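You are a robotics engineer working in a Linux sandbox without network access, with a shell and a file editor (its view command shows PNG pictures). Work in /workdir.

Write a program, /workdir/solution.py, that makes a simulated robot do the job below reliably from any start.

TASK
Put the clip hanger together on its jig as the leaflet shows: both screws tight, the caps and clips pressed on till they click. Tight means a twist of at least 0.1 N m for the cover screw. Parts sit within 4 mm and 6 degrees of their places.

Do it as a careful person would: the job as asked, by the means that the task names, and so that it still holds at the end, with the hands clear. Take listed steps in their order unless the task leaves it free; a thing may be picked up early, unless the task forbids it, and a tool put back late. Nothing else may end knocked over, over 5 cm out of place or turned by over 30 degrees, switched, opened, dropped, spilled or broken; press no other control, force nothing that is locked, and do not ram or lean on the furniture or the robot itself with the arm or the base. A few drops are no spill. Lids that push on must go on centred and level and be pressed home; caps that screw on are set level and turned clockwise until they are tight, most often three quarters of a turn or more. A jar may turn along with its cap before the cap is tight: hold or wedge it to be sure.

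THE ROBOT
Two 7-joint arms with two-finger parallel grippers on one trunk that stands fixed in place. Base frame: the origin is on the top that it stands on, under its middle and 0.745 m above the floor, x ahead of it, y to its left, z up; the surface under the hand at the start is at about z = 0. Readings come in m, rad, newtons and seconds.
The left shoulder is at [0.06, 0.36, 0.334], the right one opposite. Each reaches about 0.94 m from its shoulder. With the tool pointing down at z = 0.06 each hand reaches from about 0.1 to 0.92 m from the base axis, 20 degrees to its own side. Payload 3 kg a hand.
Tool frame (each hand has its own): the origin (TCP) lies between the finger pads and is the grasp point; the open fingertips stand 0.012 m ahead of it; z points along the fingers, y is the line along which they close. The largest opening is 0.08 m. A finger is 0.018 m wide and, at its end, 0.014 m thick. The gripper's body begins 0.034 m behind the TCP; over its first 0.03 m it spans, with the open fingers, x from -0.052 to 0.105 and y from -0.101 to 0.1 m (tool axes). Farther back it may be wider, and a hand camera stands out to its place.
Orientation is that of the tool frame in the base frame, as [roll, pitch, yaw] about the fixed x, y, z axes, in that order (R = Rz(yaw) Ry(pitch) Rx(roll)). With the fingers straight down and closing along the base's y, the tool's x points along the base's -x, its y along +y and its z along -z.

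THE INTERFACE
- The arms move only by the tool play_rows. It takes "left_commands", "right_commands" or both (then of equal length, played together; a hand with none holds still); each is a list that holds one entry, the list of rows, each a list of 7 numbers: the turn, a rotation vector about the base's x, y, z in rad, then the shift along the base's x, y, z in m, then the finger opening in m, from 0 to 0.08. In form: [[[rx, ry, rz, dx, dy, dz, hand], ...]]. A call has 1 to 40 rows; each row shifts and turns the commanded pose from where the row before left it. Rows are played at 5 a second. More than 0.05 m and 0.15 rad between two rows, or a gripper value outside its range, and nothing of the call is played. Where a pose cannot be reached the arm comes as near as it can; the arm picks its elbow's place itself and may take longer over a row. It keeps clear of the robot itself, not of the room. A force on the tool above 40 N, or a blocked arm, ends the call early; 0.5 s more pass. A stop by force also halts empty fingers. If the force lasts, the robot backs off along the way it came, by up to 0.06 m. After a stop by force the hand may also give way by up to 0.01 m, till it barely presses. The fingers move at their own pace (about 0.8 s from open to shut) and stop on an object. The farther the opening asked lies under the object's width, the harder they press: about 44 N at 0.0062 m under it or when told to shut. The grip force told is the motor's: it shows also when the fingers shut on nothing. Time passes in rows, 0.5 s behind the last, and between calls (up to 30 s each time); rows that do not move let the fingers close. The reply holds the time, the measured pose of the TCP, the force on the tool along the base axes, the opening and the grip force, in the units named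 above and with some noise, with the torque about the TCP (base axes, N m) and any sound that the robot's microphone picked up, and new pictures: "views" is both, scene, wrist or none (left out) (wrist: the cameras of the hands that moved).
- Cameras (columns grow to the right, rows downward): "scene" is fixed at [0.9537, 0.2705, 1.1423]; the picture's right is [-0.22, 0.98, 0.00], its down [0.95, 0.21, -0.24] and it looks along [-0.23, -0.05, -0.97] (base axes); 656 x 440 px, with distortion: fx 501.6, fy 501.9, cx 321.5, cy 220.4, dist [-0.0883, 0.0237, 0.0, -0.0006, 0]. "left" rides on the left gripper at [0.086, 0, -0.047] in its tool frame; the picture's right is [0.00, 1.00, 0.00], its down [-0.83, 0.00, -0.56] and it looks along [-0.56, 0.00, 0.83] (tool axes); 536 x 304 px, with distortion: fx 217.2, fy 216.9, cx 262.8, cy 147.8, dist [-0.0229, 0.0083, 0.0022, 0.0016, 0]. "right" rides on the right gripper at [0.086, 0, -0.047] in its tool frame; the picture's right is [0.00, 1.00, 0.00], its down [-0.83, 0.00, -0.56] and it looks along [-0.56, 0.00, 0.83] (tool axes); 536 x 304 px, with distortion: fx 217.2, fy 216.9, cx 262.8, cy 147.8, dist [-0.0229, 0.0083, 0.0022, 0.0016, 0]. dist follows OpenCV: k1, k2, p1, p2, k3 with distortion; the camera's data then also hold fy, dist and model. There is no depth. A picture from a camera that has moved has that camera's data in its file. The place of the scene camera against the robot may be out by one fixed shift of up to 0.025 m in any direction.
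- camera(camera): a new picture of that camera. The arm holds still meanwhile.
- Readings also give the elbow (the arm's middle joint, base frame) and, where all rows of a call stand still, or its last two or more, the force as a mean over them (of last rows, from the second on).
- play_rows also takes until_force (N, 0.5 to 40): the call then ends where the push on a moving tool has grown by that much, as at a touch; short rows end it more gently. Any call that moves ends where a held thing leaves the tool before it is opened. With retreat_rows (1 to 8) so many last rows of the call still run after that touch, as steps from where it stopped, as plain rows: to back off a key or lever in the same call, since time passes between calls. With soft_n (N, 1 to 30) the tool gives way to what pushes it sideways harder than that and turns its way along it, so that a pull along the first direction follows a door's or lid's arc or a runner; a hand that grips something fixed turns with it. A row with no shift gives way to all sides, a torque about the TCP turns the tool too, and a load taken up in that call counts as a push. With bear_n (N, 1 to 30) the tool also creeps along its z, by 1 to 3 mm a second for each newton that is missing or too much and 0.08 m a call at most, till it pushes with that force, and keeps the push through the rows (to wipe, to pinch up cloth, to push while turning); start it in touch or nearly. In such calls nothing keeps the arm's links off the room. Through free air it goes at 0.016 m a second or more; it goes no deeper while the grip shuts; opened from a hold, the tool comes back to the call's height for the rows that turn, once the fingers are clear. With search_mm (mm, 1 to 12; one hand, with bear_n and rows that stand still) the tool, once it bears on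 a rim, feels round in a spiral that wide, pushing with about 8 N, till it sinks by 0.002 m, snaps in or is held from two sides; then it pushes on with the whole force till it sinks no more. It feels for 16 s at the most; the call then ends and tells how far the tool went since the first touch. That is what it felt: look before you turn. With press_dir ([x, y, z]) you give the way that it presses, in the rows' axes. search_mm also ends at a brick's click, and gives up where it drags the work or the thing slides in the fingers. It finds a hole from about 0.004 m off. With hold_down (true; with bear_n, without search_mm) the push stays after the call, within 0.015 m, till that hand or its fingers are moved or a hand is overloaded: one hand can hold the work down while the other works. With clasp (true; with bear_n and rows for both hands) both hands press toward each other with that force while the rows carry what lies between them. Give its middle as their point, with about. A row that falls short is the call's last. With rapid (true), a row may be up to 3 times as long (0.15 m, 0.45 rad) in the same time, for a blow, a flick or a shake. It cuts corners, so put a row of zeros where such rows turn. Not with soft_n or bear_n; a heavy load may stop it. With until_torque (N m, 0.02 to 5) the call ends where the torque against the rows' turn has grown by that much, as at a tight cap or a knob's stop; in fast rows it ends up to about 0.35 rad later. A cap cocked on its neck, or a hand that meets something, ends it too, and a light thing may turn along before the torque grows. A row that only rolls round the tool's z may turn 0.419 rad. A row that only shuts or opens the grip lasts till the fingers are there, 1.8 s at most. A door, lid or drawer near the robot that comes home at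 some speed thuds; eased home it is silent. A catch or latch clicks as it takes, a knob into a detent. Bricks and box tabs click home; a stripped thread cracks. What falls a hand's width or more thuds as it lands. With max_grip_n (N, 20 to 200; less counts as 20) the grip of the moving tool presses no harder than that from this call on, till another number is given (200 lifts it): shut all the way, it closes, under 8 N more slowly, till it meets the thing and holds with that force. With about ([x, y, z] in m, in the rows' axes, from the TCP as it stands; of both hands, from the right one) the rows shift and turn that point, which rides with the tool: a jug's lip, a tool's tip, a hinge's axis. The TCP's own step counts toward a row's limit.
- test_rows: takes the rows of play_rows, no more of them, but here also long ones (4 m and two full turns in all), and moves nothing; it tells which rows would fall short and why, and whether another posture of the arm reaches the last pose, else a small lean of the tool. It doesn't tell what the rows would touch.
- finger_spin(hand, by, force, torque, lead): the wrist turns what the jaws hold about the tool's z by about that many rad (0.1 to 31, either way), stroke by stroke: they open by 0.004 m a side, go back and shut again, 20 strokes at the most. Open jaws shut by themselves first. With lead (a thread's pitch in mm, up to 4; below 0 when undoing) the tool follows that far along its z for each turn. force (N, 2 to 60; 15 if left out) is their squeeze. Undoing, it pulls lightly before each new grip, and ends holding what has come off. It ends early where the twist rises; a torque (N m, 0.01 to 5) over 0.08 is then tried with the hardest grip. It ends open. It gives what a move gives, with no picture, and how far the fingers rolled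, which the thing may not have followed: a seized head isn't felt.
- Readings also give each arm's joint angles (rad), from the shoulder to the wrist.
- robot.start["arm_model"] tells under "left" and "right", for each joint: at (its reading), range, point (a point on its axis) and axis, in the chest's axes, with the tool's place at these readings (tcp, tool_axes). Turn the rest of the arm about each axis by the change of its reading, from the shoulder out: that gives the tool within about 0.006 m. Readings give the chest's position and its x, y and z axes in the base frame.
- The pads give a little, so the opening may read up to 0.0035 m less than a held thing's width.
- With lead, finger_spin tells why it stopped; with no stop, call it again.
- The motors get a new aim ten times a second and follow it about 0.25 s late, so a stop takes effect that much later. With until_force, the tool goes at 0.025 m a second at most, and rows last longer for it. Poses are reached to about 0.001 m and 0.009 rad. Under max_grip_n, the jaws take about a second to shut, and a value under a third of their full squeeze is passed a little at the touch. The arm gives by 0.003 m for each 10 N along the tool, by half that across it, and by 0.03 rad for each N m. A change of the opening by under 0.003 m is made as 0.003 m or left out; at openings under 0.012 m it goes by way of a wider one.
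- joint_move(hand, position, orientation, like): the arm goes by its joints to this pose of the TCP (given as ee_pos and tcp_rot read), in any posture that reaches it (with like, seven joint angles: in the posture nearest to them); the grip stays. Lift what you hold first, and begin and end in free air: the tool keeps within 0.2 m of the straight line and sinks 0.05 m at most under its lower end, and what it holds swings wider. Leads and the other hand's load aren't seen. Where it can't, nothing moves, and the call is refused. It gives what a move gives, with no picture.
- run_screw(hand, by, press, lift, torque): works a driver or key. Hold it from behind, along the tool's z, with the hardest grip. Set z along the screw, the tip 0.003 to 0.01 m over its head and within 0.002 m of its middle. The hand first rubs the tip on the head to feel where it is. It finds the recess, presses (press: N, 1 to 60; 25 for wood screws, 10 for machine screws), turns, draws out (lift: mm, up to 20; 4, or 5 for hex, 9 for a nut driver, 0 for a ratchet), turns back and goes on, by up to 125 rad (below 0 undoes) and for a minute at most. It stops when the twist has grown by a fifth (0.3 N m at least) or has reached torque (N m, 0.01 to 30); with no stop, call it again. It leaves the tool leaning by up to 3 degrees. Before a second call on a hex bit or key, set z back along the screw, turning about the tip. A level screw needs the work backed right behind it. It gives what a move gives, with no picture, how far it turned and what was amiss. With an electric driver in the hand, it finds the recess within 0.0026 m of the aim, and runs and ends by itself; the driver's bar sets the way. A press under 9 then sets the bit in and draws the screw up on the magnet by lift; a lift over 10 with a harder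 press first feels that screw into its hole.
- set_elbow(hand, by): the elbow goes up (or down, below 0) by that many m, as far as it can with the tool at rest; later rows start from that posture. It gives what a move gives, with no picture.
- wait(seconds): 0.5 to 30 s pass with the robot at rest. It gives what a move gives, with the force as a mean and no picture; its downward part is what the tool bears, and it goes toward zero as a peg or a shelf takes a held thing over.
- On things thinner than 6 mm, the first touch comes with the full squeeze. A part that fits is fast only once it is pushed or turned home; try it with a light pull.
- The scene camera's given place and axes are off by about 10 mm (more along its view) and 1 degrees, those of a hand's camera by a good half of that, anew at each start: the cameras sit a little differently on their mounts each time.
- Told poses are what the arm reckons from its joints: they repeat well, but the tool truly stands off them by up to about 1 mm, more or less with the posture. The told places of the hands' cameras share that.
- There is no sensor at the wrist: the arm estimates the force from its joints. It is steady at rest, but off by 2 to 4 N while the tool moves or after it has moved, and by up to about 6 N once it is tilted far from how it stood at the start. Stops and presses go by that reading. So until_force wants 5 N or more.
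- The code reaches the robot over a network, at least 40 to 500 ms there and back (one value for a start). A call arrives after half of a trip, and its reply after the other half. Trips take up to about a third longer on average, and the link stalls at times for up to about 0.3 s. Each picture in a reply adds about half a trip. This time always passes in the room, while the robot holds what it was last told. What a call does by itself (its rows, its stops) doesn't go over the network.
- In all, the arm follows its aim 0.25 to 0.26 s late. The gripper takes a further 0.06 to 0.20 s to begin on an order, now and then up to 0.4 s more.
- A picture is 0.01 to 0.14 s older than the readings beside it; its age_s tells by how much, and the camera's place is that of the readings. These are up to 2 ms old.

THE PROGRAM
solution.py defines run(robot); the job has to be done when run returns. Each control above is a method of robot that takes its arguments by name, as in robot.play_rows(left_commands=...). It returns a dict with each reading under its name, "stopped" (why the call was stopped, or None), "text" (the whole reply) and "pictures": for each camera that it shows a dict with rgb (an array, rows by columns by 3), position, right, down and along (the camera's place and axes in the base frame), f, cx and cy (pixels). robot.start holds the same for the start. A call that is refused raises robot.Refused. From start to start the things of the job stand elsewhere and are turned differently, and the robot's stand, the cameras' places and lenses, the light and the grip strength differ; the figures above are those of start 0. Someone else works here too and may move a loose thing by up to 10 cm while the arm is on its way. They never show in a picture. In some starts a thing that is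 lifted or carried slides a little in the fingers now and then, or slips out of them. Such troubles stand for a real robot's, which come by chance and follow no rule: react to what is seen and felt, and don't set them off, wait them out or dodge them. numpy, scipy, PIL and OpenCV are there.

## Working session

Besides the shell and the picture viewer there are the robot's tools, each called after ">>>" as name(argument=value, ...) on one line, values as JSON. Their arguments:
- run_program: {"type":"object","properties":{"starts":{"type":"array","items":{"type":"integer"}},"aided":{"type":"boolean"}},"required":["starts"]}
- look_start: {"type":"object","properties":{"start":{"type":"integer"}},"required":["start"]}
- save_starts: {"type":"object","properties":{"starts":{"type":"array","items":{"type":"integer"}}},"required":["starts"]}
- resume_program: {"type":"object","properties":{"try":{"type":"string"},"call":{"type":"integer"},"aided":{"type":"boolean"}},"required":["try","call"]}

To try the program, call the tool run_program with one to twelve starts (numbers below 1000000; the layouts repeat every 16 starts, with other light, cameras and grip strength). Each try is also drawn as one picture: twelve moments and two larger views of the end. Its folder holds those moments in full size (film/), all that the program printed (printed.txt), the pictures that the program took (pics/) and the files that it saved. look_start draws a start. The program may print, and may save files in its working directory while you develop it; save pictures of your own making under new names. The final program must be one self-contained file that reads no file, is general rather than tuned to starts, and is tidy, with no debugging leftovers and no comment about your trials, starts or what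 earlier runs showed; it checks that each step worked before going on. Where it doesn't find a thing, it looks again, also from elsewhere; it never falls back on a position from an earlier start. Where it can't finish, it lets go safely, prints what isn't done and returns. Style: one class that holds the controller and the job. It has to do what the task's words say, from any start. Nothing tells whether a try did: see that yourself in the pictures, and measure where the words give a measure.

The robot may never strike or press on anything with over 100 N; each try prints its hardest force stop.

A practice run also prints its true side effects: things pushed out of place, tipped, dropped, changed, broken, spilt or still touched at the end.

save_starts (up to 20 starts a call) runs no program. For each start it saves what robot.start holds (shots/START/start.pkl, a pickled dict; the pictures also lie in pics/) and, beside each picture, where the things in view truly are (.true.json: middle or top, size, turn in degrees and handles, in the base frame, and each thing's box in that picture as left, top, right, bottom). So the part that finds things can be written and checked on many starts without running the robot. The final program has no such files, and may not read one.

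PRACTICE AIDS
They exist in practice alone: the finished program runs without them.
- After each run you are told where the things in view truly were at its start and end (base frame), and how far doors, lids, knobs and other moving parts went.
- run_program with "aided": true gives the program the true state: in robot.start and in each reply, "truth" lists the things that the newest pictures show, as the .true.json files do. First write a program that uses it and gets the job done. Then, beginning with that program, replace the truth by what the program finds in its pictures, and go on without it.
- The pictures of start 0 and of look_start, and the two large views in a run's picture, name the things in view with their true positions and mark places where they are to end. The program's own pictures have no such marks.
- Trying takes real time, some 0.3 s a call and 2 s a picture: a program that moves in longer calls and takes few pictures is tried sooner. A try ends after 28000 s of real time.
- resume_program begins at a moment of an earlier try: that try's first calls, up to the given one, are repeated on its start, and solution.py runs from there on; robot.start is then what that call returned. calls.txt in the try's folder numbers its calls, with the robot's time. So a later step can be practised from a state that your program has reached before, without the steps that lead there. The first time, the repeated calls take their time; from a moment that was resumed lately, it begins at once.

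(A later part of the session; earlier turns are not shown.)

```bash
cd /workdir && grep -v spot runs/014_start0/log.txt | sed -n '1,200p' | cut -c1-150 | awk '/^take/{f=1} f' | head -48; python3 dv.py 14_0 3 0.9 '04[2-9]*' '050*'
```

```text
take hook [(664.7 170.9 16.0 y89.9 t0.0)] -> [left (664.7 170.9 16.0 y89.9 t0.0)] 
   #118 319s travel l   (650.3 169.8 66.6 y0.1 t0.5) w15.3 F [-1.  0. -0.]  
   #119 320s aimat l  views=wrist (649.8 169.4 67.4 y0.1 t0.4) w15.3 F [-1.  1. -1.]  
  fit measureheld [76] 0.67 [ 1.48  0.59  0.75 -0.64 -1.57  0.17]
  fit locate [167, 88] 0.99 [ 0.34  0.02  0.06 -0.07 -0.06  0.03]
aim_at left (664.7 170.9 16.0 y89.9 t0.0) -> (650.2 170.2 29.9 y-0.3 t1.6) 
   #120 321s insert l   (651.3 168.9 48.1 y-0.5 t1.6) w15.3 F [-1. -1. -0.]  
   #121 322s aimat l  views=wrist (651.3 169.3 48.0 y-0.5 t1.7) w15.3 F [-2. -1. -0.]  
  fit measureheld [76] 0.84 [-0.21  0.45 -0.06 -0.03 -0.33  0.12]
  fit locate [165, 85] 1.00 [ 0.28  0.07 -0.07 -0.12 -0.07  0.04]
aim_at left (664.7 170.9 16.0 y89.9 t0.0) -> (650.6 170.4 29.9 y-0.4 t1.9) 
   #122 324s settle l   (651.5 169.1 44.4 y-0.2 t2.0) w15.3 F [-0. -1.  0.]  
   #123 326s settle l   (650.5 170.2 45.0 y-0.6 t2.0) w15.3 F [-1. -0. -0.]  
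   #124 328s settle l   (650.2 170.6 44.8 y-0.4 t1.7) w15.3 F [-0.  1.  1.]  
   #125 330s settle l   (650.9 170.8 45.1 y-0.1 t2.1) w15.3 F [-1.  0.  0.]  
   #126 332s lower l  until_f=7.00 (650.6 170.7 42.0 y-0.1 t2.1) w15.3 F [-1.  1.  0.] row 6 (left hand): TOUCH {'stopped in row 6 (left hand)': "the 
   #127 333s ease l   (650.7 170.7 42.0 y-0.1 t2.1) w15.3 F [-1.  1. -0.]  
lower left (650.6 170.4 29.9 y-0.4 t1.9) 4 -> 12.14 
   #128 334s insert l   (650.6 170.7 47.7 y-0.6 t2.1) w15.3 F [-1.  2. -1.]  
   #129 335s travel l   (650.8 170.6 67.1 y-0.6 t2.1) w15.3 F [ 0. -1. -0.]  
   #130 336s aimat l  views=wrist (650.8 170.6 67.0 y-0.6 t2.1) w15.3 F [ 0. -1. -0.]  
  fit measureheld [76] 0.69 [ 0.    0.11  0.02  0.01 -0.03 -0.04]
  fit locate [168, 87] 0.99 [ 0.33  0.07  0.07  0.06 -0.05 -0.02]
aim_at left (664.7 170.9 16.0 y89.9 t0.0) -> (650.8 170.5 30.0 y-0.4 t2.0) 
   #131 337s insert l   (650.7 170.4 48.6 y-0.6 t2.1) w15.3 F [-0. -0. -1.]  
   #132 338s aimat l  views=wrist (650.7 170.4 48.3 y-0.6 t2.1) w15.3 F [-1.  0. -1.]  
  fit measureheld [76] 0.76 [ 0.25  0.06  0.01  0.94 -0.42  0.58]
  fit locate [165, 85] 1.00 [ 0.34 -0.08 -0.07 -0.05 -0.06  0.04]
aim_at left (664.7 170.9 16.0 y89.9 t0.0) -> (650.7 170.5 29.6 y-0.9 t2.3) 
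   #133 340s settle l   (651.1 170.5 44.9 y-1.1 t2.4) w15.3 F [-1.  0. -0.]  
   #134 342s settle l   (650.7 170.7 44.8 y-0.8 t2.2) w15.3 F [-0. -1.  0.]  
   #135 344s settle l   (650.6 170.2 44.4 y-1.2 t2.4) w15.3 F [1. 1. 0.]  
   #136 346s settle l   (650.0 170.4 44.5 y-0.8 t2.3) w15.3 F [-1. -0.  0.]  
   #137 348s lower l  until_f=7.00 (649.8 170.5 41.6 y-0.7 t2.2) w15.3 F [-3.  0.  1.] row 6 (left hand): TOUCH {'stopped in row 6 (left hand)': "the 
   #138 349s ease l   (649.8 170.5 41.6 y-0.7 t2.2) w15.3 F [-3.  0.  1.]  
lower left (650.7 170.5 29.6 y-0.9 t2.3) 4 -> 11.98 
   #139 350s insert l   (651.1 170.5 47.2 y-1.3 t2.2) w15.1 F [-1. -0. -0.]  
   #140 352s travel l   (651.5 169.9 66.5 y-1.3 t2.7) w15.1 F [-1.  0. -0.]  
   #141 352s aimat l  views=wrist (651.5 169.9 66.4 y-1.3 t2.7) w15.1 F [-1.  0. -0.]  
  fit measureheld [76] 0.70 [-0.12 -0.12  0.1  -1.04  0.35 -0.48]
  fit locate [167, 86] 1.00 [ 0.3   0.06  0.17 -0.01 -0.05  0.03]
aim_at left (664.7 170.9 16.0 y89.9 t0.0) -> (650.7 170.4 30.0 y-0.4 t2.1) 
   #142 354s insert l   (651.2 170.4 47.8 y-0.8 t2.4) w15.1 F [-1.  0.  0.]  
   #143 355s aimat l  views=wrist (650.9 170.0 47.9 y-0.8 t2.4) w15.1 F [-1. -0.  0.]  
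  fit measureheld [76] 0.81 [-0.23 -0.03 -0.25  0.03  0.19 -0.12]
  fit locate [165, 85] 0.99 [ 0.27 -0.01 -0.12 -0.06 -0.08  0.05]
aim_at left (664.7 170.9 16.0 y89.9 t0.0) -> (650.7 170.5 30.0 y-0.3 t1.9) 
   #144 357s settle l   (650.9 170.5 44.7 y-0.7 t1.9) w15.1 F [-1. -1.  0.]  
```

View /workdir/v/a.png

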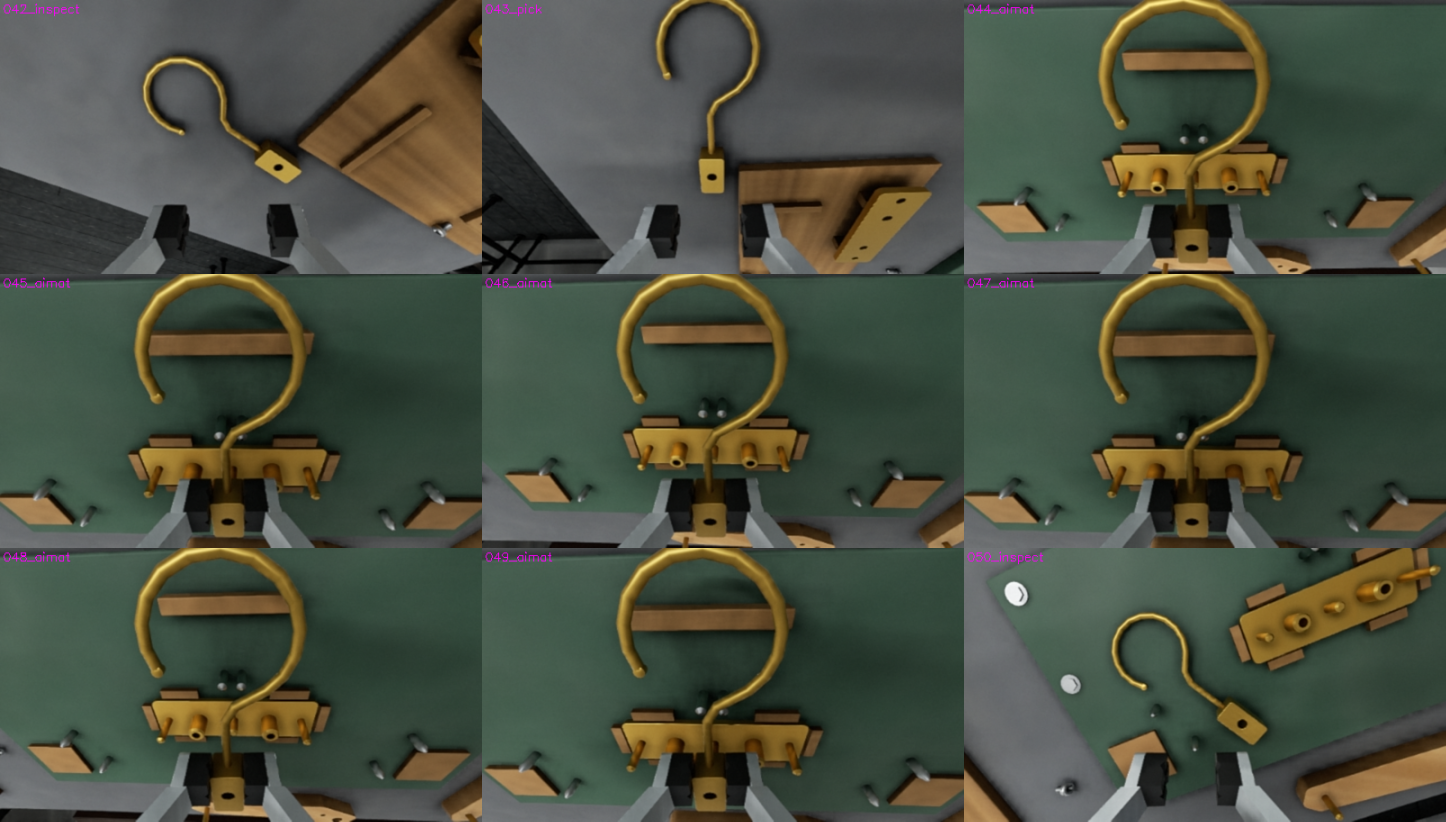

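```bash
cd /workdir && ls && wc -l src/* && cat src/a_geometry.py src/b_models.py
```

```text
ba.py
build.py
dev.py
dv.py
harness.py
kin.py
lib0.py
lst.py
meas.py
mont.py
pics
runs
shots
sol.py
solution.py
src
start0
t1.py
t2.py
t3.py
t4.py
t5.py
t6.py
v
x_dev.py
x_job.py
x_prep.py
x_survey.py
  126 src/a_geometry.py
  135 src/b_models.py
   45 src/c_camera.py
  346 src/d_vision.py
  149 src/e_robot.py
  102 src/f_plan.py
  142 src/g_survey.py
  193 src/h_pick.py
  103 src/i_fit.py
 1341 total
"""Puts the clip hanger together on its jig.

Lengths are in mm, angles in degrees and poses are 4 x 4 matrices in the base frame. The jig's frame has its
origin on the table under the middle of the yoke's nest, x along the yoke and y toward the hook.
"""
from types import SimpleNamespace

import cv2
import numpy as np
from scipy import ndimage
from scipy.optimize import least_squares
from scipy.spatial import cKDTree
from scipy.spatial.transform import Rotation

inv = np.linalg.inv
norm = np.linalg.norm


# ---------------------------------------------------------------- geometry

def shift(x=0.0, y=0.0, z=0.0):
    matrix = np.eye(4)
    matrix[:3, 3] = x, y, z
    return matrix


def spin(x=0.0, y=0.0, z=0.0):
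    """The turn by a rotation vector."""
    matrix = np.eye(4)
    matrix[:3, :3] = cv2.Rodrigues(np.radians([x, y, z], dtype=float))[0]
    return matrix


def frame(x=0.0, y=0.0, z=0.0, yaw=0.0):
    return shift(x, y, z) @ spin(z=yaw)


def turn_of(pose):
    return Rotation.from_matrix(pose[:3, :3]).as_rotvec(degrees=True)


def yaw_of(pose):
    return np.degrees(np.arctan2(pose[1, 0] - pose[0, 1], pose[0, 0] + pose[1, 1]))


def tilt_of(pose):
    return np.degrees(np.arccos(np.clip(pose[2, 2], -1, 1)))


def level(pose):
    return frame(*pose[:3, 3], yaw_of(pose))


def wrap(angle):
    return (angle + 180) % 360 - 180


def apply(pose, points):
    return np.asarray(points, float) @ pose[:3, :3].T + pose[:3, 3]


def unit(vectors):
    return vectors / np.maximum(norm(vectors, axis=-1, keepdims=True), 1e-9)


def nudge(pose, step):
    """The pose shifted by step[:3] and turned about its origin by step[3:], both along the base's axes."""
    moved = spin(*step[3:6]) @ pose
    moved[:3, 3] = pose[:3, 3] + step[:3]
    return moved


def gap(start, end):
    """The step by which nudge takes start to end."""
    return np.r_[end[:3, 3] - start[:3, 3], turn_of(end @ inv(start))]


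def best_of(trials):
    """Of tuples that begin with a score, the one with the highest."""
    return max(trials, key=lambda trial: trial[0])


def box(x, y, length, width):
    return [(x + sx * length / 2, y + sy * width / 2) for sx, sy in ((-1, -1), (1, -1), (1, 1), (-1, 1))]


def arc(x, y, radius, angles):
    return [(x + radius * np.cos(a), y + radius * np.sin(a)) for a in np.radians(angles)]


def disc(x, y, diameter):
    return arc(x, y, diameter / 2, np.arange(0, 360, 20))


def mirrored(outline):
    return [(-x, y) for x, y in outline[::-1]]


def strip(a, b, width):
    """The outline of a straight piece from a to b."""
    a, b = np.array(a, float), np.array(b, float)
    side = unit(b - a)[::-1] * [width / 2, -width / 2]
    return [a + side, b + side, b - side, a - side]


def rim(outline, z, step=4.0, trim=3.0):
    """Edge samples (point, outward normal, tangent) along a counter-clockwise outline, clear of its corners."""
    corners = np.array(outline, float)
    samples = []
    for a, b in zip(corners, np.roll(corners, -1, axis=0)):
        length, along = norm(b - a), unit(b - a)
        count = max(1, round((length - 2 * trim) / step))
        for s in length / 2 + (np.arange(count) - (count - 1) / 2) * (length - 2 * trim) / count:
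            samples.append([*(a + s * along), z, along[1], -along[0], 0, *along, 0])
    return np.array(samples)


def bore(x, y, diameter, z, count=14):
    """Edge samples round a hole; their normals point into it."""
    return np.array([[x + c * diameter / 2, y + s * diameter / 2, z, -c, -s, 0, -s, c, 0]
                     for c, s in arc(0, 0, 1, np.arange(count) * 360 / count)])


def carried(pose, edges):
    """Edge samples as they lie in the frame in which their thing has this pose."""
    return np.c_[apply(pose, edges[:, :3]), edges[:, 3:6] @ pose[:3, :3].T, edges[:, 6:] @ pose[:3, :3].T]


# ---------------------------------------------------------------- the robot and the work

HANDS = ("left", "right")
DOWN = np.diag([-1.0, 1.0, -1.0, 1.0])
LENS = np.array([-86.0, 0.0, 47.0])
SIGHT = np.array([0.5624, 0.0, -0.8269])
TIP = 12.0
WIDE = 80.0
STIFFNESS = 2.4
PARKS = {"left": frame(430, 620, 320), "right": frame(430, -480, 320)}
CORNER = np.array([-200.0, -900.0])
BODY = np.array([(x, y, z) for x in (-30, -10, 10, 30) for y in range(-102, 103, 12) for z in (34, 95)]
                + [(x, y, z) for x in (43, 55) for y in (-15, 0, 15) for z in (43, 83)]
                + [(x, y, z) for x in (-112, -101, -90, -78) for y in (-17, -6, 6, 17) for z in (50, 85)]
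                + [(x, 0, 70) for x in (-66, -54, -42)]
                + [(x, y, z) for x, y in disc(0, 0, 110) for z in (100, 160)], float)
BALL = np.array([(0, 0, -1)] + [(x, y, z) for radius, z in ((1.41, -0.71), (2, 0)) for x, y in disc(0, 0, radius)[::2]])


def model(solids, edges=None, grips=(), colours=(), face=(), levels=(0, 0), turn=360):
    """A thing's shape in its own frame.

    solids: convex prisms (outline, bottom, top); edges: what the cameras measure; grips: how it can be held;
    face: the outlines that have its colours from above, between the two levels; turn: its symmetry.
    """
    skin = [(*point, z) for outline, low, high in solids for z in (low, high)
            for a, b in zip(outline, np.roll(outline, -1, axis=0))
            for point in np.linspace(a, b, int(norm(b - a) / 10) + 1, endpoint=False)]
    low, high = np.min(skin, axis=0), np.max(skin, axis=0)
    prisms = [np.array([(x, y, z) for x, y in outline for z in (low, high)], float) for outline, low, high in solids]
    return SimpleNamespace(prisms=prisms, edges=edges, grips=grips, colours=colours, face=face, levels=levels, turn=turn,
                           skin=np.array(skin), middle=(low + high) / 2, size=norm(high - low))


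def grip(x, y, z, yaws, width, slack, cost=0.0):
    """Grips at one place, with the fingertips down at z or up to slack higher; those at no cost suit assembly."""
    return [SimpleNamespace(pose=frame(x, y, z, yaw), width=width, slack=slack, cost=cost) for yaw in yaws]


def arm_model(side):
    def sided(outline):
        return outline if side > 0 else mirrored(outline)

    root = sided([(9, -18), (55, -20), (60, 16), (9, 18)])
    limb = sided([(55, -20), (165, -75), (182, -72), (184, -54), (60, 16)])
    outline = sided([(9, -18), (55, -20), (165, -75), (182, -72), (184, -54), (60, 16), (9, 18)])
    outward = 90 + 90 * side
    return model([(root, 0, 14), (limb, 0, 14), (disc(side * STUD[0], STUD[1], 6), 14, 33)],
                 np.vstack([rim(outline, 14, trim=5), bore(side * 24, 0, 11.5, 14, 20), bore(side * 46, 0, 5.7, 14)]),
                 grip(side * 35, -1, 4, [outward], 36, 3) + grip(side * 35, -1, 4, [outward + 180], 36, 3, 2)
                 + [each for x, y, width, cost in ((85, -17, 33, 1), (115, -32, 31, 1), (150, -51, 29, 2))
                    for each in grip(side * x, y, 3, [-side * 28, 180 - side * 28], width, 6.5, cost)]
                 + grip(side * STUD[0], STUD[1], 16, ROUND, 6, 2, 5), ["wood", "brass"], [root, limb], (1, 13))


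def hook_model():
    path = [(0, 16.5), (0, 44), (4.5, 52.5)] + arc(0, 77, 24, np.linspace(-47, 205, 12))
    wire = [strip(a, b, 3.5) for a, b in zip(path, path[1:])]
    return model([(box(0, 0, 16, 33), 0, 14)] + [(piece, 5.8, 8.2) for piece in wire],
                 np.vstack([rim(box(0, 0, 16, 33), 14, 2.5, 2.5), bore(0, 0, 6.5, 14)]
                           + [edge for piece in wire for edge in rim(piece, 7, 7, 2) if abs(edge[6:] @ [*(piece[1] - piece[0]), 0]) > 1]),
                 grip(0, 16, 3, [-90], 16, 4) + grip(0, 5, 3, [-90, 90], 16, 7, 1),
                 ["brass", "wire"], [box(0, 0, 16, 33)] + wire, (6, 7))


def bar_model():
    half = [(137, -35), (177, -7), (177, 10), (160, 10), (130, -21)]
    pieces = [box(0, -28, 270, 14), half, mirrored(half)]
    return model([(piece, 0, 12) for piece in pieces] + [(box(x, -28, 4, 13), 12, 15) for x in RIDGES],
                 np.vstack([rim(half + mirrored(half), 12, 6, 5)]),
                 grip(0, -28, 2, [0, 180], 14, 3) + [each for x, cost in ((-30, 0.6), (30, 0.6), (-55, 0.9), (55, 0.9))
                    for each in grip(x, -28, 2, [0, 180], 14, 3, cost)], ["brown"], pieces, (1, 11))


ROUND = range(0, 360, 30)
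STUD = 166.0, -59.0
RIDGES = -100, -70, 70, 100
PLATE_TOP = 12.0
PLATE = box(0, -11, 390, 200)
BLOCKS = ([(box(x, y, 24, 6), PLATE_TOP, 16.4) for x in (-35, 35) for y in (-22, 22)]
          + [(box(x, 0, 6, 24), PLATE_TOP, 16.4) for x in (-60, 60)]
          + [(box(x, -55, 40, 40), PLATE_TOP, 16.2) for x in (-160, 160)] + [(box(0, 78, 64, 8), PLATE_TOP, 21.8)])
GUIDES = [(side * x, y) for side in (-1, 1) for x, y in ((5.5, 38), (131, -21), (115, -57))]
BOLTS = [(side * 183, y) for side in (-1, 1) for y in (77, 30)]
FITTINGS = (BLOCKS + [(disc(x, y, 7), PLATE_TOP, 31) for x, y in GUIDES]
            + [(disc(x, y, 14), PLATE_TOP, 14) for x, y in BOLTS])
BOARD_BLOCKS = [(box(-35, 103.5, 60, 8), 8, 18), (box(-35, -83, 20, 84), 8, 17),
                (box(40, 47, 38, 10), 8, 18), (box(40, 117, 38, 10), 8, 18)]
FLAT = box(0, 0, 110, 34)
MODELS = {
    "jig": model([(PLATE, 0, PLATE_TOP)] + FITTINGS, np.vstack([rim(outline, z, trim=2.0) for outline, _, z in BLOCKS]),
                 (), ["wood"], [outline for outline, _, _ in BLOCKS], (14, 16)),
    "blocks": model(FITTINGS),
    "plate": model([(PLATE, 0, PLATE_TOP)], None, (), ["green"], [PLATE], (8, PLATE_TOP), 180),
    "board": model([(box(0, 0, 140, 295), 0, 8)] + BOARD_BLOCKS, 
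                   np.vstack([rim(outline, z) for outline, _, z in BOARD_BLOCKS[:2]]), (), ["wood", "brass"],
                   [box(0, 0, 140, 295)], (2, 8), 180),
    "leaflet": model([(box(0, y, 430, 9), 0, min(272, 20 + 1.73 * y)) for y in range(-4, 165, 8)]
                     + [(box(0, 180, 430, 40), 0, 10)]),
    "screwdriver": model([(disc(0, 0, 95), 0, 40), (disc(0, 0, 60), 0, 108)], None, (), ["red"],
                         [disc(0, 0, 34)], (75, 95), 1),
    "base": model([(disc(0, 0, 190), 0, 700)]),
    "yoke": model([(FLAT, 0, 4), (disc(0, 0, 5.5), 4, 15.5)] + [(disc(x, 0, 10), 4, 18) for x in (-24, 24)]
                  + [(disc(x, 0, 4.5), 4, 23) for x in (-46, 46)],
                  np.vstack([rim(FLAT, 4, trim=4)] + [bore(x, 0, 5.1, 18) for x in (-24, 24)]),
                  grip(0, 0, 0.5, [0, 180], 34, 1.2)
                  + [each for x in (-24, 24) for each in grip(x, 0, 6, [-30, 0, 30, 150, 180, 210], 10, 4, 1)],
                  ["brass"], [FLAT], (1, 4), 180),
    "hook": hook_model(),
    "right arm": arm_model(1),
    "left arm": arm_model(-1),
    "cover": model([(FLAT, 0, 5)],
                   np.vstack([rim(FLAT, 5, trim=4)] + [bore(side * x, 0, diameter, 5) for side in (-1, 1)
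                                                       for x, diameter in ((24, 6.6), (46, 5.8))]),
                   grip(0, 0, 0.5, [0, 180], 34, 1.5), ["brass"], [FLAT], (1, 4), 180),
    "screw": model([(disc(0, 0, 4.4), 0, 2), (disc(0, 0, 5.6), 2, 11), (disc(0, 0, 11), 11, 15)], turn=1),
    "bar": bar_model(),
    "cap": model([(disc(0, 0, 16), 0, 13), (disc(0, 0, 12), 13, 16)], None, grip(0, 0, 3, ROUND, 16, 5),
                 ["brass"], [disc(0, 0, 16)], (3, 11), 1),
    "clip": model([(box(0, -10, 24, 61.5), 0, 14)], rim(box(0, -10, 24, 61.5), 14, 3, 2.5),
                  grip(0, -19, 4, [90, -90], 24, 4) + grip(0, -10, 4, [0, 180], 62, 4, 2), (),
                  [box(0, -10, 24, 61.5)], (0, 14))}

PANELS = ([(-94, 35), (30, 15), (44, 64), (-80, 84)], box(126.5, 49, 115, 58),
          [(-197, 216), (-114, 202), (-105, 235), (-187, 248)], [(-196, 32), (-115, 18), (-106, 49), (-188, 64)],
          box(-100, 120, 200, 46), [(5, 120), (87, 106), (96, 139), (14, 152)], box(0, 204, 200, 41),
          [(106, 120), (187, 106), (197, 139), (115, 152)], [(106, 207), (188, 193), (197, 226), (115, 239)])
LYING = shift(z=4.3) @ spin(y=74) @ shift(z=-7.5)
PARTS = ["cover", "yoke", "right arm", "left arm", "bar", "hook", "cap", "cap", "clip", "clip", "screw", "screw"]
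SURE = {"clip": 0.66, "screw": 0.5, "hook": 0.4, "cap": 0.5}
NEAR = {"bar": 220, "left arm": 160, "right arm": 160, "screw": 100, "cap": 110, "clip": 120}
LEVEL = 5, 5, 0.01, 0.01, 0.01, 5
FREE = 5, 5, 5, 8, 8, 5
```

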